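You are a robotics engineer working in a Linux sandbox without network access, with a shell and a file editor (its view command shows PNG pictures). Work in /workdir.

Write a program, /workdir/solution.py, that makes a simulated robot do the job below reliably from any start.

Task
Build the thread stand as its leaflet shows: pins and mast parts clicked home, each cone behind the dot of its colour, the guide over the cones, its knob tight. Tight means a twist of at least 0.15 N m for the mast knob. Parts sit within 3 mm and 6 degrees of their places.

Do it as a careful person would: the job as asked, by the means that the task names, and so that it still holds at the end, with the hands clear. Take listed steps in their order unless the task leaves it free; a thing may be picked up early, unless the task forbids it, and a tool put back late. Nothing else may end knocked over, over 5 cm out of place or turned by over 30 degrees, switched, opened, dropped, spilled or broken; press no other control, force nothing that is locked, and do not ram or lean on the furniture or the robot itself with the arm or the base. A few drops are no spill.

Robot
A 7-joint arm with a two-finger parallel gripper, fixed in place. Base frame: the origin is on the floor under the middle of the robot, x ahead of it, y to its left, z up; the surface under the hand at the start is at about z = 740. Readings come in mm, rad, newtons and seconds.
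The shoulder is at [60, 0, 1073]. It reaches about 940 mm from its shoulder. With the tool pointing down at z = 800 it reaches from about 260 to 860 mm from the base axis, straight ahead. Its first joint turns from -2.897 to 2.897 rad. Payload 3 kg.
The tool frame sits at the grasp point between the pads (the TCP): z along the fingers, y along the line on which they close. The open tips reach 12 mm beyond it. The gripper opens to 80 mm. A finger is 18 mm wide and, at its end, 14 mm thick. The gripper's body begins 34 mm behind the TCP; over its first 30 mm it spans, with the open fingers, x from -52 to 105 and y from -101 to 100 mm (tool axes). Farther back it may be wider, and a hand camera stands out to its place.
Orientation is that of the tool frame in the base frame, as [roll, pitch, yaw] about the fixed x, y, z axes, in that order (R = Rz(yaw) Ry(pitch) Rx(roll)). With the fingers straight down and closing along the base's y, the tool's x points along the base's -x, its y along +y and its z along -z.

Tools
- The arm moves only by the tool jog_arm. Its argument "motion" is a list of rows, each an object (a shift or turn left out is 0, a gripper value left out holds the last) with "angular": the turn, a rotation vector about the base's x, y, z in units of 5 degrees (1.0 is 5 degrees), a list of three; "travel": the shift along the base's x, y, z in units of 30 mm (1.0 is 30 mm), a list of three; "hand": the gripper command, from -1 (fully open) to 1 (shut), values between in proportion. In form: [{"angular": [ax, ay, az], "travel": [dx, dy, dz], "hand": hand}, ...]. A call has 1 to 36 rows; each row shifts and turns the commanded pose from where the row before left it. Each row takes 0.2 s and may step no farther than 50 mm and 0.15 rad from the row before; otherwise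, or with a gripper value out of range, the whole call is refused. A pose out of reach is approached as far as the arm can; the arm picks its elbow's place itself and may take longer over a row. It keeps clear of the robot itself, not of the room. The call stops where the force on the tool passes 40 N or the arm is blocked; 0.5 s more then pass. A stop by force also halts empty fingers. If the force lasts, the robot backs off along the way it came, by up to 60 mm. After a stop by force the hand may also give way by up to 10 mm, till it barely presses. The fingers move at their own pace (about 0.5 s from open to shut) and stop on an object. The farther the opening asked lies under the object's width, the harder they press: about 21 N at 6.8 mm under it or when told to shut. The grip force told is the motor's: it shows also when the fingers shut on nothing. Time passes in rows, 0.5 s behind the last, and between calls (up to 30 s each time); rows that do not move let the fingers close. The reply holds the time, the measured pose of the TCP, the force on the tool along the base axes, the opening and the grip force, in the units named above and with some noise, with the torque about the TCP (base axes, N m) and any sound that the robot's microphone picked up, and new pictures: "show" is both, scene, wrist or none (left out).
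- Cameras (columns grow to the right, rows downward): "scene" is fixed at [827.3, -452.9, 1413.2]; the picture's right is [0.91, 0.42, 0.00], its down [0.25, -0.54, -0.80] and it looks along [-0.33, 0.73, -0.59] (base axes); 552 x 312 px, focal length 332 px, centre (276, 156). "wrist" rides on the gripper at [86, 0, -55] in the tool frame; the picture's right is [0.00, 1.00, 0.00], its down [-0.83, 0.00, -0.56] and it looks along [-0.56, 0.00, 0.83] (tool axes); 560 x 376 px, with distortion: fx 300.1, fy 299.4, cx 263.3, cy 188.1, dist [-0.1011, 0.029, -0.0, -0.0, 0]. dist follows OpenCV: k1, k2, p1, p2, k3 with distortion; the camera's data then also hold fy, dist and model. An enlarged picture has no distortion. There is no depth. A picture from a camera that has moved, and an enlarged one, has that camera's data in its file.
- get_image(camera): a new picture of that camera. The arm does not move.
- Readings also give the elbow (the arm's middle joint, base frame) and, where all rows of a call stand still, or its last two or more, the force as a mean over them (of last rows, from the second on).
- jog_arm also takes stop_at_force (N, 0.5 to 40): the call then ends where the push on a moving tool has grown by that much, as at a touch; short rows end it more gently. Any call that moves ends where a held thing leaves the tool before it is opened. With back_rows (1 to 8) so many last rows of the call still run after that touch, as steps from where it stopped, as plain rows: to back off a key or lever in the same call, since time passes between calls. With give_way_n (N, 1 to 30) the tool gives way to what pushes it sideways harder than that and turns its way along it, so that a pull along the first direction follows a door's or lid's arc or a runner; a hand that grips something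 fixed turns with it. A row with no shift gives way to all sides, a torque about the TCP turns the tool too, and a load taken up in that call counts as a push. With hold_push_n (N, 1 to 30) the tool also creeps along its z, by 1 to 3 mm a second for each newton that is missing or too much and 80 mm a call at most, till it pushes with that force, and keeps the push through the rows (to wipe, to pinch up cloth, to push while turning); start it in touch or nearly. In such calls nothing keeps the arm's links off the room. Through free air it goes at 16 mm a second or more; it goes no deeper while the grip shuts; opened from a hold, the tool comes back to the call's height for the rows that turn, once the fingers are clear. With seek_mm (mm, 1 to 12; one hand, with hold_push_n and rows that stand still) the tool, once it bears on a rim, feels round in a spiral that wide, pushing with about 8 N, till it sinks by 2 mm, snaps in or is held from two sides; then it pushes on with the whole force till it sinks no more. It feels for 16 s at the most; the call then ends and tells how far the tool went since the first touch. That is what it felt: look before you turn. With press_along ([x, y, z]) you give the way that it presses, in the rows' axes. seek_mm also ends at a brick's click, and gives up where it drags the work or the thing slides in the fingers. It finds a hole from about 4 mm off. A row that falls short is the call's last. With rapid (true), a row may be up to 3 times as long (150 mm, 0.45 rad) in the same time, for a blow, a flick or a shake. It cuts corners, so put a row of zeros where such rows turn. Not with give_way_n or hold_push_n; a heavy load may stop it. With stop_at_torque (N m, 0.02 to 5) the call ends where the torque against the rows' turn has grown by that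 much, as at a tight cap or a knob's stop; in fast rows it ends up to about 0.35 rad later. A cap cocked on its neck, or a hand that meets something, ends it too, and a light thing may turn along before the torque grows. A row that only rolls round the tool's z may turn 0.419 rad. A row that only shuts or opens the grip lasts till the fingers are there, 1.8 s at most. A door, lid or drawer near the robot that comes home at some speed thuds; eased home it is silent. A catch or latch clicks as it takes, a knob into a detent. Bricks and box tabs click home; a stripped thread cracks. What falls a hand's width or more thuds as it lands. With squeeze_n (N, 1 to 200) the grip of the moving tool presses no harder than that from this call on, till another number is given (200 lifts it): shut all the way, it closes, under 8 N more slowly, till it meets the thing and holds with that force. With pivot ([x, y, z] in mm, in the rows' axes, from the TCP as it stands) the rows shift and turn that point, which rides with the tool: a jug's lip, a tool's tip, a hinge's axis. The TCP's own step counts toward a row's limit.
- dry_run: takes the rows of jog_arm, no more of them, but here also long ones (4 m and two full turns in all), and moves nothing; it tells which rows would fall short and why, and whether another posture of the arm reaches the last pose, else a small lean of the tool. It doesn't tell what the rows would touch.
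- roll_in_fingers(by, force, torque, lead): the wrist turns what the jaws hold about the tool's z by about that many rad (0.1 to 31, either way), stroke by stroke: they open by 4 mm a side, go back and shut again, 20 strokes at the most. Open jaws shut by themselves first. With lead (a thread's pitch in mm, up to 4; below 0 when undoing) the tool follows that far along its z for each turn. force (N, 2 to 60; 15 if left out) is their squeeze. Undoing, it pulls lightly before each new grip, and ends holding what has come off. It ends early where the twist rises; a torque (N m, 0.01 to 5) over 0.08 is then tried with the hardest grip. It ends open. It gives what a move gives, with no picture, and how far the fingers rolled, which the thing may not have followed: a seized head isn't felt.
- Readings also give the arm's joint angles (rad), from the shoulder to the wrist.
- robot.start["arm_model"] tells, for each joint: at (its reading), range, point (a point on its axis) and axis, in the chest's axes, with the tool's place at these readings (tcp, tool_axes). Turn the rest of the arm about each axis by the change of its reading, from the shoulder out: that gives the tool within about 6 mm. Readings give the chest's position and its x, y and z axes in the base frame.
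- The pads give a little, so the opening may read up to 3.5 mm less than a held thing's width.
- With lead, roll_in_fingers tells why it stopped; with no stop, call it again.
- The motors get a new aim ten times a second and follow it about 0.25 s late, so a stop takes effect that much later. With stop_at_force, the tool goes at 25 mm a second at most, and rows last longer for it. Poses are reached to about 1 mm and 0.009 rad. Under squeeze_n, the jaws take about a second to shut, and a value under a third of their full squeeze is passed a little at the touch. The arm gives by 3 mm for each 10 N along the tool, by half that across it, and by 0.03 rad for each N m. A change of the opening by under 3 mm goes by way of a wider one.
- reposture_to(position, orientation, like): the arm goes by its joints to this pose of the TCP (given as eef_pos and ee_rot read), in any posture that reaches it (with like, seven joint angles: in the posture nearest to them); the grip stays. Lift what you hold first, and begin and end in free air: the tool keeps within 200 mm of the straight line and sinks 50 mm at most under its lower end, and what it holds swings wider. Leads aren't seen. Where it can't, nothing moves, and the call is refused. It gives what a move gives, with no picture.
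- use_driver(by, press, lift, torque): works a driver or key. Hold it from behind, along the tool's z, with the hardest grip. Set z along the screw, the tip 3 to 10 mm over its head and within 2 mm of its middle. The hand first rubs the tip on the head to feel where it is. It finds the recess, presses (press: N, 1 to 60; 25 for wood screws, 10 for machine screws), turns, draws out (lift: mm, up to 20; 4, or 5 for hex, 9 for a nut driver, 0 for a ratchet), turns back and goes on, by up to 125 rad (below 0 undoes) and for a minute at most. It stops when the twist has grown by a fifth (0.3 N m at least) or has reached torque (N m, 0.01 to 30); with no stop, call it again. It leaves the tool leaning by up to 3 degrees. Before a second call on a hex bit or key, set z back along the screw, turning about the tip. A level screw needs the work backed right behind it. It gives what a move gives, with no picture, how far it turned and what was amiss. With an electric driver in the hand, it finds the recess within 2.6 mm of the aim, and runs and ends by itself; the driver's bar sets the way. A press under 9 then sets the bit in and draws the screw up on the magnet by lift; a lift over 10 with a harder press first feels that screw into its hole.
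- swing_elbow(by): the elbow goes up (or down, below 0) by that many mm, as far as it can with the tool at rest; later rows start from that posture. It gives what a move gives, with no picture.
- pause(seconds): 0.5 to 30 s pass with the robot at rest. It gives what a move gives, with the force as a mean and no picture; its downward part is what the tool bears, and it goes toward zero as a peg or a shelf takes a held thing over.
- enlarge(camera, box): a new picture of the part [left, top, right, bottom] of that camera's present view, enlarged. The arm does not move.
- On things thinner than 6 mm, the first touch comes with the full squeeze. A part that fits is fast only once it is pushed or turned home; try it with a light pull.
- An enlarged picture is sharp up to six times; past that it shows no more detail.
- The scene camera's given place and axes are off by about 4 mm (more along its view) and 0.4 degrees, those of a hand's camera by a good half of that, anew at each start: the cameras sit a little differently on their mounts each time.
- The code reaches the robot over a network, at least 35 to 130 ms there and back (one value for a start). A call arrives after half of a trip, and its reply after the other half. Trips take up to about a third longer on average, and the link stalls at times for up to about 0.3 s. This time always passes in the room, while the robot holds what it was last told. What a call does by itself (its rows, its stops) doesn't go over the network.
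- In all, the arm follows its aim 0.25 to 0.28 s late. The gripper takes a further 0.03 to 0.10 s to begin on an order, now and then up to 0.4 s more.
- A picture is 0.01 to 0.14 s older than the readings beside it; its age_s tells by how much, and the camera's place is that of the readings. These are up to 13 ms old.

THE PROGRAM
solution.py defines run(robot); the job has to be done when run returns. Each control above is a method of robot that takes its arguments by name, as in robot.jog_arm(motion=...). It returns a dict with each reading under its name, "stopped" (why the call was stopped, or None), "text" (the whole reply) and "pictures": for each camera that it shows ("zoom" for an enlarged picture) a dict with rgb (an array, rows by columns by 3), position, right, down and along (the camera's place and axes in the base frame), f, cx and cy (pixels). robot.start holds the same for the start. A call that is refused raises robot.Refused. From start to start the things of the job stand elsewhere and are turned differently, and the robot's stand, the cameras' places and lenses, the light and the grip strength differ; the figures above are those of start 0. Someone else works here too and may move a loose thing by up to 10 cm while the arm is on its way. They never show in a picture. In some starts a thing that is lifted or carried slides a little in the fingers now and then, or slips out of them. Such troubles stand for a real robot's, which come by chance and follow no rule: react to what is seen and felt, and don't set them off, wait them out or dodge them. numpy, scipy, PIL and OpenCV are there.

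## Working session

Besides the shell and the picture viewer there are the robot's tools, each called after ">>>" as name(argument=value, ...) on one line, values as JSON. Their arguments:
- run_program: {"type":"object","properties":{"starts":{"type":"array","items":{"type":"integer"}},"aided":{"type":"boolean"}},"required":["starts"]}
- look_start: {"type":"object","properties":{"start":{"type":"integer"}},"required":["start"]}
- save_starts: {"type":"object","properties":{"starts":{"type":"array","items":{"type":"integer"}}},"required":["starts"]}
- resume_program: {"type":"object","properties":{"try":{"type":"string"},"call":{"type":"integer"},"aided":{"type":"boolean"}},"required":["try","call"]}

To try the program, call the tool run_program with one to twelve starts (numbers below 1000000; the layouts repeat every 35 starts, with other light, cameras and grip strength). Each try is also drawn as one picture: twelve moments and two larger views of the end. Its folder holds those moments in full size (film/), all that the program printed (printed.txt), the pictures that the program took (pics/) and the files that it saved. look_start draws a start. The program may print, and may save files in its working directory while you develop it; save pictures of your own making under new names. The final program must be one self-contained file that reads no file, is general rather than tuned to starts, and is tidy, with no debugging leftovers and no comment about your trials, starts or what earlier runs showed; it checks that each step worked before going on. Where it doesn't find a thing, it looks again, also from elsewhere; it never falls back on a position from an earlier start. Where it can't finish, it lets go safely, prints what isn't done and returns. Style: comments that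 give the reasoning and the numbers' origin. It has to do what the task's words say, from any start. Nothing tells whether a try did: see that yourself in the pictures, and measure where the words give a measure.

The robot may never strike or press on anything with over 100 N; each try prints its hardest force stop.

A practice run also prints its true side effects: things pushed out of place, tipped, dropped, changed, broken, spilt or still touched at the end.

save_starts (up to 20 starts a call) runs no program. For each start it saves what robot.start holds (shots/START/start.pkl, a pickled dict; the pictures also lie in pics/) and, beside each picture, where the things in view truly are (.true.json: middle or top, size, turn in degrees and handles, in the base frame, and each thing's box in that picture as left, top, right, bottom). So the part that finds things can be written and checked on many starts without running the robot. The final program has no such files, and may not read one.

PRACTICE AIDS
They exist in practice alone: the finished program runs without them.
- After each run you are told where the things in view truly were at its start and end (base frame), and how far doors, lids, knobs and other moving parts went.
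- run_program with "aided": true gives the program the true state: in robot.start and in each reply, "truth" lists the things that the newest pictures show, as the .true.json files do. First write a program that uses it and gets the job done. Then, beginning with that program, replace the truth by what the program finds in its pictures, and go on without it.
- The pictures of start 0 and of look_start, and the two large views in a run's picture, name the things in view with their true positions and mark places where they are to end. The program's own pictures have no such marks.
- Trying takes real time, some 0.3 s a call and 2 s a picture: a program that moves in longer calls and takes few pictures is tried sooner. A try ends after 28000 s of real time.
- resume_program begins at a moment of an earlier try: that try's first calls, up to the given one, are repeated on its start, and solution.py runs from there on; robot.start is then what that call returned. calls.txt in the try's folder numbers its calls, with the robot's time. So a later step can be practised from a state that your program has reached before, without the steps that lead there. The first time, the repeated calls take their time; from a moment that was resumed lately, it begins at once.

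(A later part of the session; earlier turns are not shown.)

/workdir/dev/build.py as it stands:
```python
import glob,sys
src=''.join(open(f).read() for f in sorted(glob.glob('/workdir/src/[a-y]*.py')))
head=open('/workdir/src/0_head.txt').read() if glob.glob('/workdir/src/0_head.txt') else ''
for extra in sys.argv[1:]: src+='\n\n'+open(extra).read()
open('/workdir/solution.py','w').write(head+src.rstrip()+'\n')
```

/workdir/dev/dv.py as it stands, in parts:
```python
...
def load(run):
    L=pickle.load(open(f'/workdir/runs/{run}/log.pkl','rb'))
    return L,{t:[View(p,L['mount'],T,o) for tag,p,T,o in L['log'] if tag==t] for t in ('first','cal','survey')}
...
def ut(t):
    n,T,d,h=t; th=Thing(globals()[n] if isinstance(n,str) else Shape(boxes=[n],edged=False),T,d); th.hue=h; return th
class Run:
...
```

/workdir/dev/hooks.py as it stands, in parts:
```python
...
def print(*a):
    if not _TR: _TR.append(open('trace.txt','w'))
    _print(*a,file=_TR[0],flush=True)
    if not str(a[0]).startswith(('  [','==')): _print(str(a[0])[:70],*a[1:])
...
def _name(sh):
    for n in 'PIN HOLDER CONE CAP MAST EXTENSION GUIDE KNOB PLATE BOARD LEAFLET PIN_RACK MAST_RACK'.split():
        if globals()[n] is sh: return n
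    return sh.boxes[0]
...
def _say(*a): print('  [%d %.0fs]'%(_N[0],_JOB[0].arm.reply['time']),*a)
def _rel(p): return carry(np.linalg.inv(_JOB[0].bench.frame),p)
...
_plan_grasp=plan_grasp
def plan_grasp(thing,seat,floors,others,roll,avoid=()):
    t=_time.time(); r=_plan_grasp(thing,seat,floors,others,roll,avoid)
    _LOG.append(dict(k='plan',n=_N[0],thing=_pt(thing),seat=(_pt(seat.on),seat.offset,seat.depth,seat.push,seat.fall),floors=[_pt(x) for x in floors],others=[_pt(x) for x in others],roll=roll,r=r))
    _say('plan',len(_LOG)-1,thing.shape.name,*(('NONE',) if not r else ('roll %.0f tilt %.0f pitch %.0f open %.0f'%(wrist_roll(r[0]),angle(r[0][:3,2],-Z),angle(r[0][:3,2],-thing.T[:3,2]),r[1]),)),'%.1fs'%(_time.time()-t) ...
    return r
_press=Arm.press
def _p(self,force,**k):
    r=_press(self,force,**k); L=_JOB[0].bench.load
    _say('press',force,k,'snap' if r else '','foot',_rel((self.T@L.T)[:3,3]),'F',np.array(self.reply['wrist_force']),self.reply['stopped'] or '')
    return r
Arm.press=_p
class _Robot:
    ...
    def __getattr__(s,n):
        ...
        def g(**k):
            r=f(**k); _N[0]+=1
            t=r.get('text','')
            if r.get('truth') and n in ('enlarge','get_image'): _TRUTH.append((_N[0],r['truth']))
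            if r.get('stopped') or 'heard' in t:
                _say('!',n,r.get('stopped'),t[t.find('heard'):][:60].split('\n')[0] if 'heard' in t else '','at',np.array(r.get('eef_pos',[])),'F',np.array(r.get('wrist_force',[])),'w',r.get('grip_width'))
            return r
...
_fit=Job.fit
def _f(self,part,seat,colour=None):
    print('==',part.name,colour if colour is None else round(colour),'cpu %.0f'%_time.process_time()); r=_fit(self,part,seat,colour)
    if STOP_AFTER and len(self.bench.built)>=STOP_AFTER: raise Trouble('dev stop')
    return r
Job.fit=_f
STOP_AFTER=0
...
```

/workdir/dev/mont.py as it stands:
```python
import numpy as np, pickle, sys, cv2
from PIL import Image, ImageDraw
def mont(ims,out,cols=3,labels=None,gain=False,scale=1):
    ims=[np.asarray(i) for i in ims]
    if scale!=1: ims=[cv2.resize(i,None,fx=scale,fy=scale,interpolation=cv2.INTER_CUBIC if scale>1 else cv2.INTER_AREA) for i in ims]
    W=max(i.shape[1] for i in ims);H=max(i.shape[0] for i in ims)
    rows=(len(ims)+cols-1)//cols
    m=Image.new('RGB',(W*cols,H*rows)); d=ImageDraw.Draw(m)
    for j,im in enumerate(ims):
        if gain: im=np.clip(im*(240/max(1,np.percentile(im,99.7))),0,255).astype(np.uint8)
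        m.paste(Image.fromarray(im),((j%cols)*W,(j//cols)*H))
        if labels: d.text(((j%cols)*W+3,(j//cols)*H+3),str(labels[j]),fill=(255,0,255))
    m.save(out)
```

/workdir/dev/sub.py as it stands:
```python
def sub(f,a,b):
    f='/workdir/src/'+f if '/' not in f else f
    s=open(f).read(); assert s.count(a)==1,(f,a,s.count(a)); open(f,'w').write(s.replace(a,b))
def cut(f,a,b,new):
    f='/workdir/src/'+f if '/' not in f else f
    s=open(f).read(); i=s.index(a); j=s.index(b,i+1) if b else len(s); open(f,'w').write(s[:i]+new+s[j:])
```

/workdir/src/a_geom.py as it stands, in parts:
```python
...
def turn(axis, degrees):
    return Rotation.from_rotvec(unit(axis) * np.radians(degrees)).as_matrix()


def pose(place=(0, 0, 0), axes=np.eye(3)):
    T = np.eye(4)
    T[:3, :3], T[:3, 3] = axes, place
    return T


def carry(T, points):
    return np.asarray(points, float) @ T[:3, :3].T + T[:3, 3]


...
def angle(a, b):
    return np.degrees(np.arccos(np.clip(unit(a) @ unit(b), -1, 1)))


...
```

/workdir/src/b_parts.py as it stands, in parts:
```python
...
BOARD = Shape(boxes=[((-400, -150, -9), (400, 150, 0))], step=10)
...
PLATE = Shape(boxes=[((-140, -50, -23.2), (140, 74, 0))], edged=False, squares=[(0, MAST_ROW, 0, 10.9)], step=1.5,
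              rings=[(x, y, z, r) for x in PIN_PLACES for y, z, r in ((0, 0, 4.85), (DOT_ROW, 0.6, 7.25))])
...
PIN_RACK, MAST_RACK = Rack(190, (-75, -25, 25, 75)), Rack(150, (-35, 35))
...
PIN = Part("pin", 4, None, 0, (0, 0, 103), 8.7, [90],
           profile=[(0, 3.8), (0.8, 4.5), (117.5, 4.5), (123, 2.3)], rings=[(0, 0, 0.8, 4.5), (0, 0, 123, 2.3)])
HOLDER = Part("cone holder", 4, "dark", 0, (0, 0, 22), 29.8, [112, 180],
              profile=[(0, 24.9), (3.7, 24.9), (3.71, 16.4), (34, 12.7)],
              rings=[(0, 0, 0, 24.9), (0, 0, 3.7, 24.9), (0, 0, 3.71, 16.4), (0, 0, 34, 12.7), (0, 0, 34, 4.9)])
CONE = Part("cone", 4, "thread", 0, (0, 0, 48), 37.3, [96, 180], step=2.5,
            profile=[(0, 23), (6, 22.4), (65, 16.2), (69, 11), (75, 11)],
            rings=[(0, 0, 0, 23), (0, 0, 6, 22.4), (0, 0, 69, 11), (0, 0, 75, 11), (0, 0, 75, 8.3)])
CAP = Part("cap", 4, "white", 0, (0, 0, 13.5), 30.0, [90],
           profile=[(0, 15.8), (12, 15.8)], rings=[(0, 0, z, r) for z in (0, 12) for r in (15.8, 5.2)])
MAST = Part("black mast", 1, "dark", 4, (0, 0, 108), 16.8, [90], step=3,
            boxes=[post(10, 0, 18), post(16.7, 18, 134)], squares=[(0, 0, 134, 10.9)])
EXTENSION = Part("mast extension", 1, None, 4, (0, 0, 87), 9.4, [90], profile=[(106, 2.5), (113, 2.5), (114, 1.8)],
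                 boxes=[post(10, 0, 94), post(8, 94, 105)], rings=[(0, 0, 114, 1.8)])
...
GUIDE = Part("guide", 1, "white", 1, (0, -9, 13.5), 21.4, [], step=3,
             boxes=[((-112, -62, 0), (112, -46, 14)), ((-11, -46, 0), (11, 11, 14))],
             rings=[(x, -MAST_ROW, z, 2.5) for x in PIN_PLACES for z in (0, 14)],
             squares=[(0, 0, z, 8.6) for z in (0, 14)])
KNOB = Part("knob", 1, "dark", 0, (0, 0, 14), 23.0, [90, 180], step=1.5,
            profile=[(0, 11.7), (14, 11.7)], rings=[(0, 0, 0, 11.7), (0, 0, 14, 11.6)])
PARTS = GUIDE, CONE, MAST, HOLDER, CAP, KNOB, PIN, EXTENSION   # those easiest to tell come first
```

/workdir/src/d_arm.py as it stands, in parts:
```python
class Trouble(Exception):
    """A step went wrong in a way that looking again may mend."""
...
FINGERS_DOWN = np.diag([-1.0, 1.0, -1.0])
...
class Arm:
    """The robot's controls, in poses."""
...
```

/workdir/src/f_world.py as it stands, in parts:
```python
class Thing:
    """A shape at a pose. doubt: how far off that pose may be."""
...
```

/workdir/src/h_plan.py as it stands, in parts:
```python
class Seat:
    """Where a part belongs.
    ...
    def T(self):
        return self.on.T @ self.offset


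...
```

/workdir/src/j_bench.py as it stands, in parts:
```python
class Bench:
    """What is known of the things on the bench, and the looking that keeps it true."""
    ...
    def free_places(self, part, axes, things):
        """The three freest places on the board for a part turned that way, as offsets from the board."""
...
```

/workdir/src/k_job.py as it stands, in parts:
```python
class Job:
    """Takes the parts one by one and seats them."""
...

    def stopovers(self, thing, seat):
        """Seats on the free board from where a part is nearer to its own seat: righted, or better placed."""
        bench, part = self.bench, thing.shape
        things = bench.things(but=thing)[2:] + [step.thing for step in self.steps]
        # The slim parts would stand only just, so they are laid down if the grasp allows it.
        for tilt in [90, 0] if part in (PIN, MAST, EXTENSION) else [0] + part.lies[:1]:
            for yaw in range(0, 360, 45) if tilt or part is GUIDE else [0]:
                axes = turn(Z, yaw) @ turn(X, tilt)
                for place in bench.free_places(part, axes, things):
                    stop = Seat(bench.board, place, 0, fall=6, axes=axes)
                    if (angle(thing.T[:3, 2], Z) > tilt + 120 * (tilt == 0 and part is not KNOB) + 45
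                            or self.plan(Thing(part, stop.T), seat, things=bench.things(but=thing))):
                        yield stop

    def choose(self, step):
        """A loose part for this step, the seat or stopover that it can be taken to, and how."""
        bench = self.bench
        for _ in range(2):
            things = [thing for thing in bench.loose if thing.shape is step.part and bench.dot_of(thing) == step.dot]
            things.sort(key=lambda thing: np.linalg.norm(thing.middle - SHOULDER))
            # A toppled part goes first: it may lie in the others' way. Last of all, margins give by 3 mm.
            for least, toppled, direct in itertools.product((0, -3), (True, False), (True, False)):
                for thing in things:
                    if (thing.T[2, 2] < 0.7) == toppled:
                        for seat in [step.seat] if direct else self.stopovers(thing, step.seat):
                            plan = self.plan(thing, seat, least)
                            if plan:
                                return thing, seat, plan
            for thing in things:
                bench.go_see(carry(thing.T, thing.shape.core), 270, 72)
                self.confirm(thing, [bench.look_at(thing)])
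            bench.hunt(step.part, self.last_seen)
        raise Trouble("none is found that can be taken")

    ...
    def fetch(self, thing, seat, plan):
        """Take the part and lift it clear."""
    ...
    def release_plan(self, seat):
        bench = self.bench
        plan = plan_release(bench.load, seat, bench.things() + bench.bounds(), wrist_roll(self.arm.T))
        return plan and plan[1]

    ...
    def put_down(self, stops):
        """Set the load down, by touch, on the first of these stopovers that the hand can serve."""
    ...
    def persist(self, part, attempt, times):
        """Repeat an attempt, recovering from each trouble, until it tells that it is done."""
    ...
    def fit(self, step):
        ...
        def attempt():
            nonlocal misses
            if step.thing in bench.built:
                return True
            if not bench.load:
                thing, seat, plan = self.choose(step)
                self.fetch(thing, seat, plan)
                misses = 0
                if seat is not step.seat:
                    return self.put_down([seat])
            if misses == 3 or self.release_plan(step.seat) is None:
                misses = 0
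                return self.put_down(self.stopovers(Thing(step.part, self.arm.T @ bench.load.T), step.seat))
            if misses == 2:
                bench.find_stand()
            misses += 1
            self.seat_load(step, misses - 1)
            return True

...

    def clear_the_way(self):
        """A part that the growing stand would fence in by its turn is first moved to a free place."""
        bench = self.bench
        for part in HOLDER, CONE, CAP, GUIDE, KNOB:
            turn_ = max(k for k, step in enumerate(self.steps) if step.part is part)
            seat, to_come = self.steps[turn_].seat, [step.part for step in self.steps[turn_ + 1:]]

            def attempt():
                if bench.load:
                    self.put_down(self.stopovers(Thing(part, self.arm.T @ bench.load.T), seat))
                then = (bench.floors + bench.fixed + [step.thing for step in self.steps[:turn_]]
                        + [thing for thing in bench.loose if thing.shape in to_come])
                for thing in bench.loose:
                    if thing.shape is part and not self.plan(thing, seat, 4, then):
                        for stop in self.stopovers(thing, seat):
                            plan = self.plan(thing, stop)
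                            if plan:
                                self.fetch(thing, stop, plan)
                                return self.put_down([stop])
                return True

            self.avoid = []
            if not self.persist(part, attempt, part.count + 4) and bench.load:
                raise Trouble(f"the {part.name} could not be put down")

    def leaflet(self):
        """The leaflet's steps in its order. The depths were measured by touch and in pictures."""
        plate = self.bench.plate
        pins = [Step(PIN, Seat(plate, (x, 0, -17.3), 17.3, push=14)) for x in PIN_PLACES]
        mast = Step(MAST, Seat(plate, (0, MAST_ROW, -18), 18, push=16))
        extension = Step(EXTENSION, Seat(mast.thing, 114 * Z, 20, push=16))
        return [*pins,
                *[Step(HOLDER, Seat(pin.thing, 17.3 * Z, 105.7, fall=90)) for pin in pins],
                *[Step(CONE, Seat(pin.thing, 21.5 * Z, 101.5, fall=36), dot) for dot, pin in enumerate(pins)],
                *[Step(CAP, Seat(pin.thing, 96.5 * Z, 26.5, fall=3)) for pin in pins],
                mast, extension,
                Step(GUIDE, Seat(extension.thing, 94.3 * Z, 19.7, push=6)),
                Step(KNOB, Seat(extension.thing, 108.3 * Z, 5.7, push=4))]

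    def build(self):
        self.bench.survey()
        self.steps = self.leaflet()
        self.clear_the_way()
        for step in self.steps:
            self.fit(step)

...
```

```bash
cd /workdir; cat > /tmp/e1.py <<'EOF'
exec(open('/workdir/dev/sub.py').read())
cut('k_job.py','    def stopovers(self, thing, seat):','    def choose(','''    def stopovers(self, thing, seat, least=0.0, things=None):
        """Seats on the free board from where a part is nearer to its own seat: righted, or better placed."""
        bench, part = self.bench, thing.shape
        things = [other for other in things or bench.things() if other is not thing]
        taken = bench.things(but=thing)[2:] + [step.thing for step in self.steps]
        # The slim parts would stand only just, so they are laid down if the grasp allows it.
        for tilt in [90, 0] if part in (PIN, MAST, EXTENSION) else [0] + part.lies[:1]:
            for yaw in range(0, 360, 45) if tilt or part is GUIDE else [0]:
                axes = turn(Z, yaw) @ turn(X, tilt)
                for place in bench.free_places(part, axes, taken):
                    stop = Seat(bench.board, place, 0, fall=6, axes=axes)
                    if angle(thing.T[:3, 2], Z) > tilt + 45 or self.plan(Thing(part, stop.T), seat, least, things):
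                        yield stop

''')
cut('k_job.py','    def clear_the_way(self):','    def leaflet(','''    def clear_the_way(self, part):
        """Move those parts of a kind to a free place that the growing stand would fence in by their turn."""
        bench = self.bench
        last = max(k for k, step in enumerate(self.steps) if step.part is part)
        seat, later_parts = self.steps[last].seat, [step.part for step in self.steps[last + 1:]]

        def attempt():
            by_then = (bench.floors + bench.fixed + [step.thing for step in self.steps[:last]]
                       + [thing for thing in bench.loose if thing.shape in later_parts])
            if bench.load:
                self.put_down(self.stopovers(Thing(part, self.arm.T @ bench.load.T), seat, 4, by_then))
                return False
            for thing in bench.loose:
                if thing.shape is part and not self.plan(thing, seat, 4, by_then):
                    for stop in self.stopovers(thing, seat, 4, by_then):
                        plan = self.plan(thing, stop)
                        if plan:
                            self.fetch(thing, stop, plan)
                            self.put_down([stop])
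                            return False
            return True

        self.avoid = []
        if not self.persist(part, attempt, part.count + 4) and bench.load:
            raise Trouble(f"the {part.name} could not be put down")

''')
sub('k_job.py','''        self.clear_the_way()
''','''        for part in HOLDER, CONE, CAP, GUIDE, KNOB:
            self.clear_the_way(part)
''')
sub('k_job.py','''                if seat is not step.seat:
                    return self.put_down([seat])
            if misses == 3 or self.release_plan(step.seat) is None:
                misses = 0
                return self.put_down(self.stopovers(Thing(step.part, self.arm.T @ bench.load.T), step.seat))
''','''                if seat is not step.seat:
                    self.put_down([seat])
                    return False
            if misses == 3 or self.release_plan(step.seat) is None:
                misses = 0
                self.put_down(self.stopovers(Thing(step.part, self.arm.T @ bench.load.T), step.seat))
                return False
''')
H='/workdir/dev/hooks.py'
sub(H,'''def plan_grasp(thing,seat,floors,others,roll,avoid=()):
    t=_time.time(); r=_plan_grasp(thing,seat,floors,others,roll,avoid)
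''','''def plan_grasp(thing,seat,floors,others,roll,avoid=(),least=0.0):
    t=_time.time(); r=_plan_grasp(thing,seat,floors,others,roll,avoid,least)
    if r and least==4 and _time.time()-t<3: return r
''')
sub(H,'''roll=roll,r=r))
    _say('plan',len(_LOG)-1,thing.shape.name,''','''roll=roll,r=r,least=least))
    _say('plan',len(_LOG)-1,thing.shape.name,least,_name(seat.on.shape),''')
cut(H,'def _p(self,force,**k):','Arm.press=_p','''def _p(self,force,**k):
    _press(self,force,**k); L=_JOB[0].bench.load
    _say('press',force,k,'snap' if self.snapped else '','foot',_rel((self.T@L.T if L else self.T)[:3,3]),'F',np.array(self.reply['wrist_force']),self.reply['stopped'] or '')
''')
cut(H,'def _f(self,part,seat,colour=None):','Job.fit=_f','''def _f(self,step):
    _DROP['step']=self.steps.index(step)
    print('==',_DROP['step'],step.part.name,step.dot,'cpu %.0f'%_time.process_time()); r=_fit(self,step)
    if STOP_AFTER and len(self.bench.built)>=STOP_AFTER: raise Trouble('dev stop')
    return r
_DROP={'step':-1,'done':set(),'armed':False}
DROPS=()
_line_up=Job.line_up
def _l(self,seat):
    _DROP['armed']=_DROP['step'] in DROPS and _DROP['step'] not in _DROP['done']
    return _line_up(self,seat)
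Job.line_up=_l
_jog=Arm.jog
def _j(self,rows,**k):
    if _DROP['armed'] and len(rows)>2:
        _DROP['armed']=False; _DROP['done'].add(_DROP['step'])
        rng=np.random.default_rng(int(abs(self.place).sum()*100))
        n=int(rng.integers(1,max(2,int(len(rows)*DROP_SHARE))))
        _jog(self,rows[:n],**k)
        _jog(self,[{'hand':1-(self.opening+8)/40}]); _jog(self,[{'hand':1}])
        _say('DEV DROP row',n,'of',len(rows),_rel(self.place))
        self.reply=dict(self.reply,stopped='the held thing left the tool'); return self.reply
    return _jog(self,rows,**k)
Arm.jog=_j
DROP_SHARE=0.8
''')
sub(H,'''            if r.get('stopped') or 'heard' in t:''','''            if r.get('stopped') or 'heard' in t or n=='roll_in_fingers':''')
EOF
python3 /tmp/e1.py; python3 dev/build.py dev/hooks.py; python3 -c "import solution"; ls runs | tail -14; grep -n "plan" runs/014_start4/trace.txt | tail -5; tail -5 runs/014_start4/trace.txt
```

```text
013_start7
013_start9
014_start0
014_start1
014_start10
014_start11
014_start2
014_start3
014_start4
014_start5
014_start6
014_start7
014_start8
014_start9
210:  [586 917s] plan 177 cap NONE 0.7s
212:  [589 922s] plan 178 cap NONE 0.8s
213:  [598 937s] plan 179 cap NONE 0.6s
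215:  [601 942s] plan 180 cap NONE 0.6s
216:  [610 956s] plan 181 cap NONE 0.6s
cap: no cap found that can be taken
  [601 942s] plan 180 cap NONE 0.6s
  [610 956s] plan 181 cap NONE 0.6s
cap: no cap found that can be taken
Not done: the cap could not be seated
```

```bash
cd /workdir; cat > /tmp/la.py <<'EOF'
exec(open('/workdir/dev/dv.py').read())
class FA:
    T=pose((500,0,1100),FINGERS_DOWN)
def job_from(name):
    R=Run(name); e=[e for e in R.log if e['k']=='plan'][0]
    j=Job.__new__(Job); j.arm=FA(); j.bench=b=Bench(j.arm); j.avoid=[]; j.troubles=(Trouble,)
    b.frame=R.frame; fl=[ut(t) for t in e['floors']]; b.floors=fl; b.board,b.plate=fl[1],fl[2]
    for t in [ut(e['thing'])]+[ut(t) for t in e['others']]:
        if t.shape in PARTS: b.loose.append(t)
        elif t.shape in (PIN_RACK,MAST_RACK): b.floors.append(t)
        elif t.shape not in (PLATE,BOARD) and abs(t.shape.low[0]+212)<1: b.fixed.append(t)
    j.steps=j.leaflet(); return j
for name in sys.argv[1:]:
    j=job_from(name); b=j.bench; t0=time.time(); out=[]
    for part in HOLDER,CONE,CAP,GUIDE,KNOB:
        last=max(k for k,s in enumerate(j.steps) if s.part is part)
        seat,later=j.steps[last].seat,[s.part for s in j.steps[last+1:]]
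        by=b.floors+b.fixed+[s.thing for s in j.steps[:last]]+[t for t in b.loose if t.shape in later]
        for t in b.loose:
            if t.shape is part and not j.plan(t,seat,4,by):
                r=None
                for stop in j.stopovers(t,seat,4,by):
                    if j.plan(t,stop): r=carry(np.linalg.inv(b.frame),stop.T[:3,3]); break
                out.append((part.name,carry(np.linalg.inv(b.frame),t.middle).round(),r, bool(j.plan(t,seat,0,by))))
    print(name,len(b.loose),len(b.floors),len(b.fixed),out,'%.0fs'%(time.time()-t0),flush=True)
EOF
export OMP_NUM_THREADS=1; (timeout 500 python3 /tmp/la.py 014_start4 014_start1 014_start3 014_start5 & timeout 500 python3 /tmp/la.py 014_start6 014_start7 014_start9 014_start11; wait)
```

```text
014_start4 20 5 1 [('cap', array([-103.,  117.,  -23.]), array([ 220.21, -142.28,  -26.06]), False)] 24s
014_start6 20 5 1 [] 25s
014_start1 20 5 1 [] 24s
014_start7 20 5 1 [] 26s
014_start9 20 5 1 [] 24s
014_start3 20 5 1 [('cap', array([-274.,  205.,  -23.]), None, True)] 38s
014_start5 20 5 1 [] 23s
014_start11 20 5 1 [('cone holder', array([270., 149., -18.]), None, False)] 53s
```

>>> run_program(starts=[4,9,11,0,2,8,10,12], aided=true)

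```text
start 4: the program ran to its end; ended at 1503 s after 926 calls; force stops 6, the hardest at 51 N; side effects: none; picture: runs/015_start4/film.png
truly, at the start (base frame, mm): cone holder middle [897.0, -9.0, 757.0], turned -132.0 degrees; yellow thread cone middle [307.0, 389.0, 786.0], turned -45.0 degrees; spool cap middle [374.0, 551.0, 746.0], turned 145.0 degrees; cone holder middle [884.0, 201.0, 757.0], turned 129.0 degrees; green thread cone middle [303.0, 513.0, 786.0], turned -45.0 degrees; spool cap middle [500.0, 394.0, 751.0], turned 169.0 degrees; cone holder middle [596.0, -160.0, 763.0], turned 36.0 degrees; red thread cone middle [384.0, 439.0, 786.0], turned 156.0 degrees; spool cap middle [197.0, 361.0, 755.0], turned -62.0 degrees; cone holder middle [754.0, -30.0, 766.0], turned -41.0 degrees; blue thread cone middle [243.0, 453.0, 786.0], turned -45.0 degrees; thread guide middle [397.0, 147.0, 756.0], turned -45.0 degrees; spool pin middle [684.0, 151.0, 810.0], turned -45.0 degrees; spool pin middle [719.0, 115.0, 810.0], turned -45.0 degrees; spool pin middle [754.0, 80.0, 810.0], turned -45.0 degrees; spool pin middle [790.0, 45.0, 810.0], turned -45.0 degrees
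truly, at the end (base frame, mm): yellow thread cone middle [419.0, 309.0, 814.0], turned -63.0 degrees; spool cap middle [560.0, 169.0, 858.0], turned 110.0 degrees; green thread cone middle [465.0, 262.0, 814.0], turned -89.0 degrees; spool cap middle [513.0, 216.0, 858.0], turned 149.0 degrees; red thread cone middle [513.0, 216.0, 814.0], turned 146.0 degrees; spool cap middle [466.0, 263.0, 858.0], turned -112.0 degrees; blue thread cone middle [559.0, 169.0, 814.0], turned -97.0 degrees; spool cap middle [420.0, 309.0, 858.0], turned -51.0 degrees; thread guide middle [301.0, 551.0, 783.0], turned 177.0 degrees; black mast middle [528.0, 277.0, 821.0], turned -46.0 degrees; mast extension middle [300.0, 497.0, 782.0], turned -93.0 degrees; mast knob middle [300.0, 551.0, 813.0], turned -45.0 degrees; thread stand leaflet middle [619.0, 502.0, 873.0], turned -44.0 degrees; thread stand base middle [498.0, 248.0, 761.0], turned -45.0 degrees; brown parts board middle [459.0, 209.0, 755.0], turned -45.0 degrees
cone: stopped in row 9: the held thing left the tool; the commanded po
guide: it is neither seen in its place nor anywhere else
knob: it doesn't run down and get tight
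knob: it met its seat too early
knob: it met its seat too early
knob: stopped in row 18: the force on the tool passed its limit at 40 
knob: it met its seat too early
knob: it met its seat too early
knob: it met its seat too early
knob: stopped in row 18: the force on the tool passed its limit at 40 
knob: it met its seat too early
knob: it met its seat too early
knob: it met its seat too early
knob: stopped in row 18: the force on the tool passed its limit at 40 
knob: it met its seat too early
knob: it met its seat too early
Not done: the knob could not be seated. Still to be fitted: knob.
knob: stopped in row 17: the force on the tool passed its limit at 40 
knob: stopped in row 3: the force on the tool passed its limit at 40 N
knob: stopped in row 3: the force on the tool passed its limit at 51 N

start 9: the program ran to its end; ended at 1227 s after 791 calls; force stops 0; side effects: none; picture: runs/015_start9/film.png
truly, at the start (base frame, mm): cone holder middle [444.0, 52.0, 766.0], turned -44.0 degrees; yellow thread cone middle [283.0, 431.0, 786.0], turned -42.0 degrees; spool cap middle [158.0, 251.0, 746.0], turned -175.0 degrees; cone holder middle [727.0, 217.0, 757.0], turned -18.0 degrees; green thread cone middle [278.0, 557.0, 786.0], turned -7.0 degrees; spool cap middle [185.0, 578.0, 753.0], turned -80.0 degrees; cone holder middle [598.0, -27.0, 766.0], turned -104.0 degrees; red thread cone middle [332.0, 484.0, 786.0], turned -45.0 degrees; spool cap middle [243.0, 632.0, 753.0], turned 99.0 degrees; cone holder middle [621.0, -120.0, 766.0], turned 31.0 degrees; blue thread cone middle [216.0, 500.0, 786.0], turned -9.0 degrees; spool cap middle [106.0, 485.0, 755.0], turned -82.0 degrees; thread guide middle [362.0, 182.0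, 756.0], turned -45.0 degrees; spool pin middle [648.0, 186.0, 810.0], turned -45.0 degrees; spool pin middle [684.0, 151.0, 810.0], turned -45.0 degrees; spool pin middle [719.0, 115.0, 810.0], turned -45.0 degrees
truly, at the end (base frame, mm): cone holder middle [384.0, 345.0, 790.0], turned 5.0 degrees; yellow thread cone middle [383.0, 344.0, 814.0], turned -34.0 degrees; spool cap middle [384.0, 345.0, 858.0], turned 129.0 degrees; cone holder middle [525.0, 204.0, 790.0], turned -8.0 degrees; green thread cone middle [430.0, 297.0, 814.0], turned -88.0 degrees; spool cap middle [477.0, 251.0, 858.0], turned -136.0 degrees; cone holder middle [430.0, 298.0, 790.0], turned -50.0 degrees; red thread cone middle [478.0, 250.0, 814.0], turned -74.0 degrees; spool cap middle [525.0, 204.0, 858.0], turned 47.0 degrees; cone holder middle [477.0, 251.0, 790.0], turned 72.0 degrees; blue thread cone middle [524.0, 205.0, 814.0], turned -61.0 degrees; spool cap middle [430.0, 298.0, 858.0], turned -127.0 degrees; thread guide middle [472.0, 297.0, 970.0], turned -52.0 degrees; spool pin middle [384.0, 345.0, 817.0], turned 28.0 degrees; spool pin middle [430.0, 298.0, 817.0], turned -21.0 degrees; spool pin middle [477.0, 251.0, 817.0], turned -28.0 degrees
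pin: it stands on the rim
cone holder: stopped in row 13: the held thing left the tool; the comm
The thread stand is built.

start 11: the program ran to its end; ended at 493 s after 315 calls; force stops 0; side effects: none; picture: runs/015_start11/film.png
truly, at the start (base frame, mm): cone holder middle [669.0, -537.0, 757.0], turned -77.0 degrees; yellow thread cone middle [642.0, 158.0, 786.0], turned -90.0 degrees; spool cap middle [458.0, 220.0, 750.0], turned -13.0 degrees; cone holder middle [816.0, -345.0, 757.0], turned 164.0 degrees; green thread cone middle [727.0, 248.0, 786.0], turned -90.0 degrees; spool cap middle [456.0, 4.0, 746.0], turned -12.0 degrees; cone holder middle [523.0, -243.0, 766.0], turned -152.0 degrees; red thread cone middle [727.0, 158.0, 786.0], turned -90.0 degrees; spool cap middle [852.0, 356.0, 746.0], turned 158.0 degrees; cone holder middle [559.0, -492.0, 763.0], turned 157.0 degrees; blue thread cone middle [656.0, 267.0, 786.0], turned 158.0 degrees; spool cap middle [515.0, 270.0, 755.0], turned -134.0 degrees; thread guide middle [534.0, -77.0, 756.0], turned -90.0 degrees; spool pin middle [740.0, -277.0, 810.0], turned -90.0 degrees; spool pin middle [740.0, -327.0, 810.0], turned -90.0 degrees; spool pin middle [740.0, -377.0, 810.0], turned -90.0 degrees
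truly, at the end (base frame, mm): cone holder middle [666.0, -111.0, 790.0], turned -54.0 degrees; yellow thread cone middle [642.0, 158.0, 786.0], turned -90.0 degrees; spool cap middle [458.0, 220.0, 750.0], turned -13.0 degrees; cone holder middle [816.0, -345.0, 757.0], turned 164.0 degrees; green thread cone middle [727.0, 248.0, 786.0], turned -90.0 degrees; spool cap middle [456.0, 4.0, 746.0], turned -12.0 degrees; cone holder middle [665.0, 22.0, 790.0], turned -121.0 degrees; red thread cone middle [727.0, 158.0, 786.0], turned -90.0 degrees; spool cap middle [852.0, 356.0, 746.0], turned 158.0 degrees; cone holder middle [665.0, -44.0, 790.0], turned -170.0 degrees; blue thread cone middle [656.0, 267.0, 786.0], turned 158.0 degrees; spool cap middle [515.0, 270.0, 755.0], turned -134.0 degrees; thread guide middle [534.0, -77.0, 756.0], turned -90.0 degrees; spool pin middle [665.0, 22.0, 816.0], turned -41.0 degrees; spool pin middle [665.0, -44.0, 817.0], turned -72.0 degrees; spool pin middle [666.0, -111.0, 816.0], turned -65.0 degrees
cone holder: none is found that can be taken
cone holder: -1.0025 is not a number from -1 to 1
cone holder: -1.0025 is not a number from -1 to 1
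cone holder: -1.0025 is not a number from -1 to 1
cone holder: -1.0025 is not a number from -1 to 1
cone holder: -1.0025 is not a number from -1 to 1
cone holder: -1.0025 is not a number from -1 to 1
cone holder: -1.0025 is not a number from -1 to 1
cone holder: -1.0025 is not a number from -1 to 1
cone holder: -1.0025 is not a number from -1 to 1
cone holder: -1.0025 is not a number from -1 to 1
cone holder: -1.0025 is not a number from -1 to 1
cone holder: -1.0025 is not a number from -1 to 1
cone holder: -1.0025 is not a number from -1 to 1
Not done: the cone holder could not be seated. Still to be fitted: con

start 0: the program ran to its end; ended at 1884 s after 662 calls; force stops 0; side effects: none; picture: runs/015_start0/film.png
truly, at the start (base frame, mm): cone holder middle [754.0, 13.0, 757.0], turned 28.0 degrees; yellow thread cone middle [307.0, 530.0, 786.0], turned -45.0 degrees; spool cap middle [420.0, 671.0, 746.0], turned 133.0 degrees; cone holder middle [870.0, 333.0, 757.0], turned -165.0 degrees; green thread cone middle [303.0, 654.0, 786.0], turned -45.0 degrees; cone holder middle [854.0, 157.0, 762.0], turned 155.0 degrees; red thread cone middle [367.0, 590.0, 786.0], turned -45.0 degrees; spool cap middle [186.0, 521.0, 755.0], turned 130.0 degrees; cone holder middle [798.0, 97.0, 762.0], turned -91.0 degrees; blue thread cone middle [260.0, 582.0, 786.0], turned 168.0 degrees; thread guide middle [369.0, 244.0, 756.0], turned 143.0 degrees; spool pin middle [684.0, 292.0, 810.0], turned -45.0 degrees; spool pin middle [719.0, 257.0, 810.0], turned -45.0 degrees; spool pin middle [754.0, 221.0, 810.0], turned -45.0 degrees; spool pin middle [790.0, 186.0, 810.0], turned -45.0 degrees; black mast middle [666.0, 218.0,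 819.0], turned -45.0 degrees
truly, at the end (base frame, mm): cone holder middle [419.0, 451.0, 790.0], turned 91.0 degrees; yellow thread cone middle [307.0, 530.0, 786.0], turned -45.0 degrees; spool cap middle [420.0, 671.0, 746.0], turned 133.0 degrees; cone holder middle [870.0, 333.0, 757.0], turned -165.0 degrees; green thread cone middle [303.0, 654.0, 786.0], turned -45.0 degrees; spool cap middle [141.0, 668.0, 746.0], turned -169.0 degrees; cone holder middle [512.0, 358.0, 790.0], turned 45.0 degrees; red thread cone middle [367.0, 590.0, 786.0], turned -45.0 degrees; spool cap middle [186.0, 521.0, 755.0], turned 130.0 degrees; cone holder middle [466.0, 404.0, 790.0], turned -47.0 degrees; blue thread cone middle [260.0, 582.0, 786.0], turned 167.0 degrees; spool cap middle [91.0, 545.0, 755.0], turned -174.0 degrees; thread guide middle [369.0, 244.0, 756.0], turned 143.0 degrees; spool pin middle [419.0, 451.0, 817.0], turned -25.0 degrees; spool pin middle [466.0, 404.0, 817.0], turned -44.0 degrees; spool pin middle [512.0, 358.0, 817.0], turned -18.0 degrees
cone holder: none is found that can be taken
cone holder: none is found that can be taken
cone holder: none is found that can be taken
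cone holder: none is found that can be taken
cone holder: none is found that can be taken
cone holder: none is found that can be taken
cone holder: none is found that can be taken
cone holder: none is found that can be taken
cone holder: none is found that can be taken
cone holder: none is found that can be taken
cone holder: none is found that can be taken
cone holder: none is found that can be taken
cone holder: none is found that can be taken
cone holder: none is found that can be taken
Not done: the cone holder could not be seated. Still to be fitted: con

start 2: the program ran to its end; ended at 1466 s after 900 calls; force stops 0; side effects: none; picture: runs/015_start2/film.png
truly, at the start (base frame, mm): cone holder middle [586.0, 91.0, 766.0], turned -70.0 degrees; yellow thread cone middle [307.0, 601.0, 786.0], turned -45.0 degrees; spool cap middle [247.0, 765.0, 755.0], turned 22.0 degrees; cone holder middle [571.0, 257.0, 766.0], turned -71.0 degrees; green thread cone middle [303.0, 725.0, 786.0], turned -45.0 degrees; cone holder middle [726.0, 103.0, 763.0], turned 136.0 degrees; red thread cone middle [377.0, 670.0, 786.0], turned -66.0 degrees; spool cap middle [313.0, 334.0, 750.0], turned -78.0 degrees; cone holder middle [825.0, 189.0, 762.0], turned -19.0 degrees; blue thread cone middle [243.0, 665.0, 786.0], turned -45.0 degrees; spool cap middle [366.0, 768.0, 746.0], turned -158.0 degrees; thread guide middle [397.0, 359.0, 756.0], turned -45.0 degrees; spool pin middle [684.0, 363.0, 810.0], turned -45.0 degrees; spool pin middle [719.0, 328.0, 810.0], turned -45.0 degrees; spool pin middle [754.0, 292.0, 810.0], turned -45.0 degrees; spool pin middle [790.0, 257.0, 810.0], turned -45.0 degrees
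truly, at the end (base frame, mm): cone holder middle [420.0, 521.0, 790.0], turned -16.0 degrees; yellow thread cone middle [419.0, 521.0, 814.0], turned -53.0 degrees; spool cap middle [512.0, 428.0, 858.0], turned -31.0 degrees; cone holder middle [466.0, 474.0, 790.0], turned -85.0 degrees; green thread cone middle [465.0, 474.0, 814.0], turned -66.0 degrees; spool cap middle [467.0, 474.0, 858.0], turned 82.0 degrees; cone holder middle [513.0, 428.0, 790.0], turned 154.0 degrees; red thread cone middle [512.0, 428.0, 814.0], turned -130.0 degrees; spool cap middle [420.0, 521.0, 858.0], turned -96.0 degrees; blue thread cone middle [560.0, 382.0, 814.0], turned -82.0 degrees; spool cap middle [559.0, 381.0, 858.0], turned 176.0 degrees; thread guide middle [509.0, 472.0, 970.0], turned -47.0 degrees; black mast middle [527.0, 489.0, 821.0], turned 44.0 degrees; mast extension middle [527.0, 489.0, 925.0], turned 45.0 degrees; mast knob middle [527.0, 489.0, 986.0], turned 68.0 degrees; thread stand base middle [498.0, 460.0, 761.0], turned -45.0 degrees
cone holder: it is not where it was
cap: it doesn't go over its pin
cap: it is neither seen in its place nor anywhere else
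guide: it is neither seen in its place nor anywhere else
The thread stand is built.

start 8: the program ran to its end; ended at 1843 s after 703 calls; force stops 0; side effects: none; picture: runs/015_start8/film.png
truly, at the start (base frame, mm): cone holder middle [890.0, 205.0, 757.0], turned 90.0 degrees; yellow thread cone middle [378.0, 460.0, 786.0], turned -45.0 degrees; spool cap middle [488.0, 687.0, 746.0], turned -176.0 degrees; cone holder middle [662.0, -33.0, 766.0], turned -83.0 degrees; green thread cone middle [373.0, 598.0, 786.0], turned 36.0 degrees; spool cap middle [319.0, 270.0, 753.0], turned -130.0 degrees; cone holder middle [755.0, -71.0, 765.0], turned -130.0 degrees; red thread cone middle [414.0, 523.0, 786.0], turned -167.0 degrees; spool cap middle [120.0, 489.0, 746.0], turned -122.0 degrees; cone holder middle [866.0, 39.0, 764.0], turned -122.0 degrees; blue thread cone middle [314.0, 523.0, 786.0], turned -45.0 degrees; spool cap middle [272.0, 571.0, 755.0], turned 108.0 degrees; thread guide middle [463.0, 203.0, 756.0], turned 146.0 degrees; spool pin middle [754.0, 221.0, 810.0], turned -45.0 degrees; spool pin middle [790.0, 186.0, 810.0], turned -45.0 degrees; spool pin middle [825.0, 151.0, 810.0], turned -45.0 degrees
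truly, at the end (base frame, mm): cone holder middle [890.0, 205.0, 757.0], turned 90.0 degrees; yellow thread cone middle [378.0, 460.0, 786.0], turned -45.0 degrees; spool cap middle [488.0, 687.0, 746.0], turned -176.0 degrees; cone holder middle [491.0, 380.0, 790.0], turned -36.0 degrees; green thread cone middle [373.0, 598.0, 786.0], turned 36.0 degrees; spool cap middle [319.0, 270.0, 753.0], turned -130.0 degrees; cone holder middle [537.0, 334.0, 790.0], turned -99.0 degrees; red thread cone middle [414.0, 523.0, 786.0], turned -167.0 degrees; spool cap middle [120.0, 489.0, 746.0], turned -122.0 degrees; cone holder middle [583.0, 286.0, 790.0], turned 133.0 degrees; blue thread cone middle [314.0, 523.0, 786.0], turned -45.0 degrees; thread guide middle [463.0, 203.0, 756.0], turned 146.0 degrees; spool pin middle [491.0, 380.0, 817.0], turned 27.0 degrees; spool pin middle [537.0, 333.0, 817.0], turned -29.0 degrees; spool pin middle [583.0, 286.0, 817.0], turned -26.0 degrees; spool pin middle [631.0, 240.0, 816.0], turned -35.0 degrees
pin: it stands on the rim
cone holder: none is found that can be taken
cone holder: none is found that can be taken
cone holder: none is found that can be taken
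cone holder: none is found that can be taken
cone holder: none is found that can be taken
cone holder: none is found that can be taken
cone holder: none is found that can be taken
cone holder: none is found that can be taken
cone holder: none is found that can be taken
cone holder: none is found that can be taken
cone holder: none is found that can be taken
cone holder: none is found that can be taken
cone holder: none is found that can be taken
cone holder: none is found that can be taken
Not done: the cone holder could not be seated. Still to be fitted: con

start 10: the program ran to its end; ended at 1989 s after 998 calls; force stops 0; side effects: none; picture: runs/015_start10/film.png
truly, at the start (base frame, mm): cone holder middle [636.0, 279.0, 766.0], turned -45.0 degrees; yellow thread cone middle [330.0, 630.0, 786.0], turned 58.0 degrees; spool cap middle [134.0, 660.0, 755.0], turned 172.0 degrees; cone holder middle [801.0, 202.0, 766.0], turned -48.0 degrees; green thread cone middle [339.0, 760.0, 786.0], turned -45.0 degrees; cone holder middle [578.0, 142.0, 763.0], turned 6.0 degrees; red thread cone middle [409.0, 686.0, 786.0], turned 69.0 degrees; spool cap middle [220.0, 620.0, 755.0], turned -115.0 degrees; cone holder middle [641.0, 76.0, 763.0], turned 91.0 degrees; blue thread cone middle [279.0, 700.0, 786.0], turned -45.0 degrees; spool cap middle [302.0, 416.0, 751.0], turned -144.0 degrees; thread guide middle [461.0, 350.0, 756.0], turned -29.0 degrees; spool pin middle [719.0, 398.0, 810.0], turned -45.0 degrees; spool pin middle [754.0, 363.0, 810.0], turned -45.0 degrees; spool pin middle [790.0, 327.0, 810.0], turned -45.0 degrees; spool pin middle [825.0, 292.0, 810.0], turned -45.0 degrees
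truly, at the end (base frame, mm): cone holder middle [549.0, 464.0, 790.0], turned 2.0 degrees; yellow thread cone middle [456.0, 558.0, 814.0], turned -22.0 degrees; spool cap middle [134.0, 660.0, 755.0], turned 172.0 degrees; cone holder middle [594.0, 417.0, 790.0], turned -18.0 degrees; green thread cone middle [500.0, 510.0, 814.0], turned -126.0 degrees; spool cap middle [500.0, 510.0, 858.0], turned -71.0 degrees; cone holder middle [455.0, 557.0, 790.0], turned 53.0 degrees; red thread cone middle [549.0, 463.0, 814.0], turned 58.0 degrees; spool cap middle [220.0, 620.0, 755.0], turned -115.0 degrees; cone holder middle [501.0, 510.0, 790.0], turned 137.0 degrees; blue thread cone middle [593.0, 418.0, 814.0], turned -84.0 degrees; spool cap middle [457.0, 558.0, 858.0], turned -154.0 degrees; thread guide middle [462.0, 350.0, 756.0], turned -29.0 degrees; spool pin middle [549.0, 464.0, 817.0], turned -21.0 degrees; black mast middle [701.0, 324.0, 819.0], turned -45.0 degrees; mast extension middle [751.0, 274.0, 806.0], turned -45.0 degrees
pin: it stands on the rim
cap: it has left the fingers
cap: it can't be taken where it is
cap: none is found that can be taken
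cap: it can't be taken where it is
cap: none is found that can be taken
cap: it can't be taken where it is
cap: none is found that can be taken
cap: it can't be taken where it is
cap: none is found that can be taken
cap: it can't be taken where it is
cap: none is found that can be taken
cap: none is found that can be taken
cap: none is found that can be taken
cap: none is found that can be taken
cap: it can't be taken where it is
Not done: the cap could not be seated. Still to be fitted: cap, cap, b

start 12: the program ran to its end; ended at 1498 s after 923 calls; force stops 0; side effects: none; picture: runs/015_start12/film.png
truly, at the start (base frame, mm): cone holder middle [889.0, 23.0, 757.0], turned -131.0 degrees; yellow thread cone middle [392.0, 445.0, 786.0], turned 156.0 degrees; cone holder middle [859.0, 193.0, 762.0], turned -104.0 degrees; green thread cone middle [373.0, 558.0, 786.0], turned 148.0 degrees; spool cap middle [211.0, 521.0, 755.0], turned -136.0 degrees; cone holder middle [752.0, -83.0, 763.0], turned 32.0 degrees; red thread cone middle [438.0, 520.0, 786.0], turned -45.0 degrees; spool cap middle [284.0, 337.0, 755.0], turned -93.0 degrees; cone holder middle [578.0, 72.0, 766.0], turned -138.0 degrees; blue thread cone middle [314.0, 523.0, 786.0], turned -45.0 degrees; spool cap middle [322.0, 294.0, 755.0], turned -23.0 degrees; thread guide middle [468.0, 218.0, 756.0], turned -45.0 degrees; spool pin middle [754.0, 221.0, 810.0], turned -45.0 degrees; spool pin middle [790.0, 186.0, 810.0], turned -45.0 degrees; spool pin middle [825.0, 151.0, 810.0], turned -45.0 degrees; spool pin middle [861.0, 115.0, 810.0], turned -45.0 degrees
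truly, at the end (base frame, mm): yellow thread cone middle [490.0, 380.0, 814.0], turned 150.0 degrees; spool cap middle [331.0, 656.0, 752.0], turned -162.0 degrees; green thread cone middle [535.0, 333.0, 814.0], turned 128.0 degrees; spool cap middle [211.0, 521.0, 755.0], turned -136.0 degrees; red thread cone middle [583.0, 285.0, 814.0], turned -81.0 degrees; spool cap middle [535.0, 332.0, 858.0], turned -107.0 degrees; cone holder middle [490.0, 380.0, 790.0], turned -96.0 degrees; blue thread cone middle [630.0, 239.0, 814.0], turned -83.0 degrees; spool cap middle [491.0, 380.0, 858.0], turned -33.0 degrees; thread guide middle [468.0, 218.0, 756.0], turned -45.0 degrees; black mast middle [737.0, 147.0, 819.0], turned -45.0 degrees; mast extension middle [786.0, 98.0, 806.0], turned -45.0 degrees; mast knob middle [338.0, 368.0, 757.0], turned 169.0 degrees
pin: it stands on the rim
cone: none is found that can be taken
cap: it is not where it was
cap: it is not where it was
cap: it is not where it was
cap: it is not where it was
cap: it is not where it was
cap: it is not where it was
cap: it is not where it was
cap: it is not where it was
cap: it is not where it was
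cap: it is not where it was
cap: it is not where it was
cap: it is not where it was
cap: it is not where it was
cap: it is not where it was
Not done: the cap could not be seated. Still to be fitted: cap, cap, b
```

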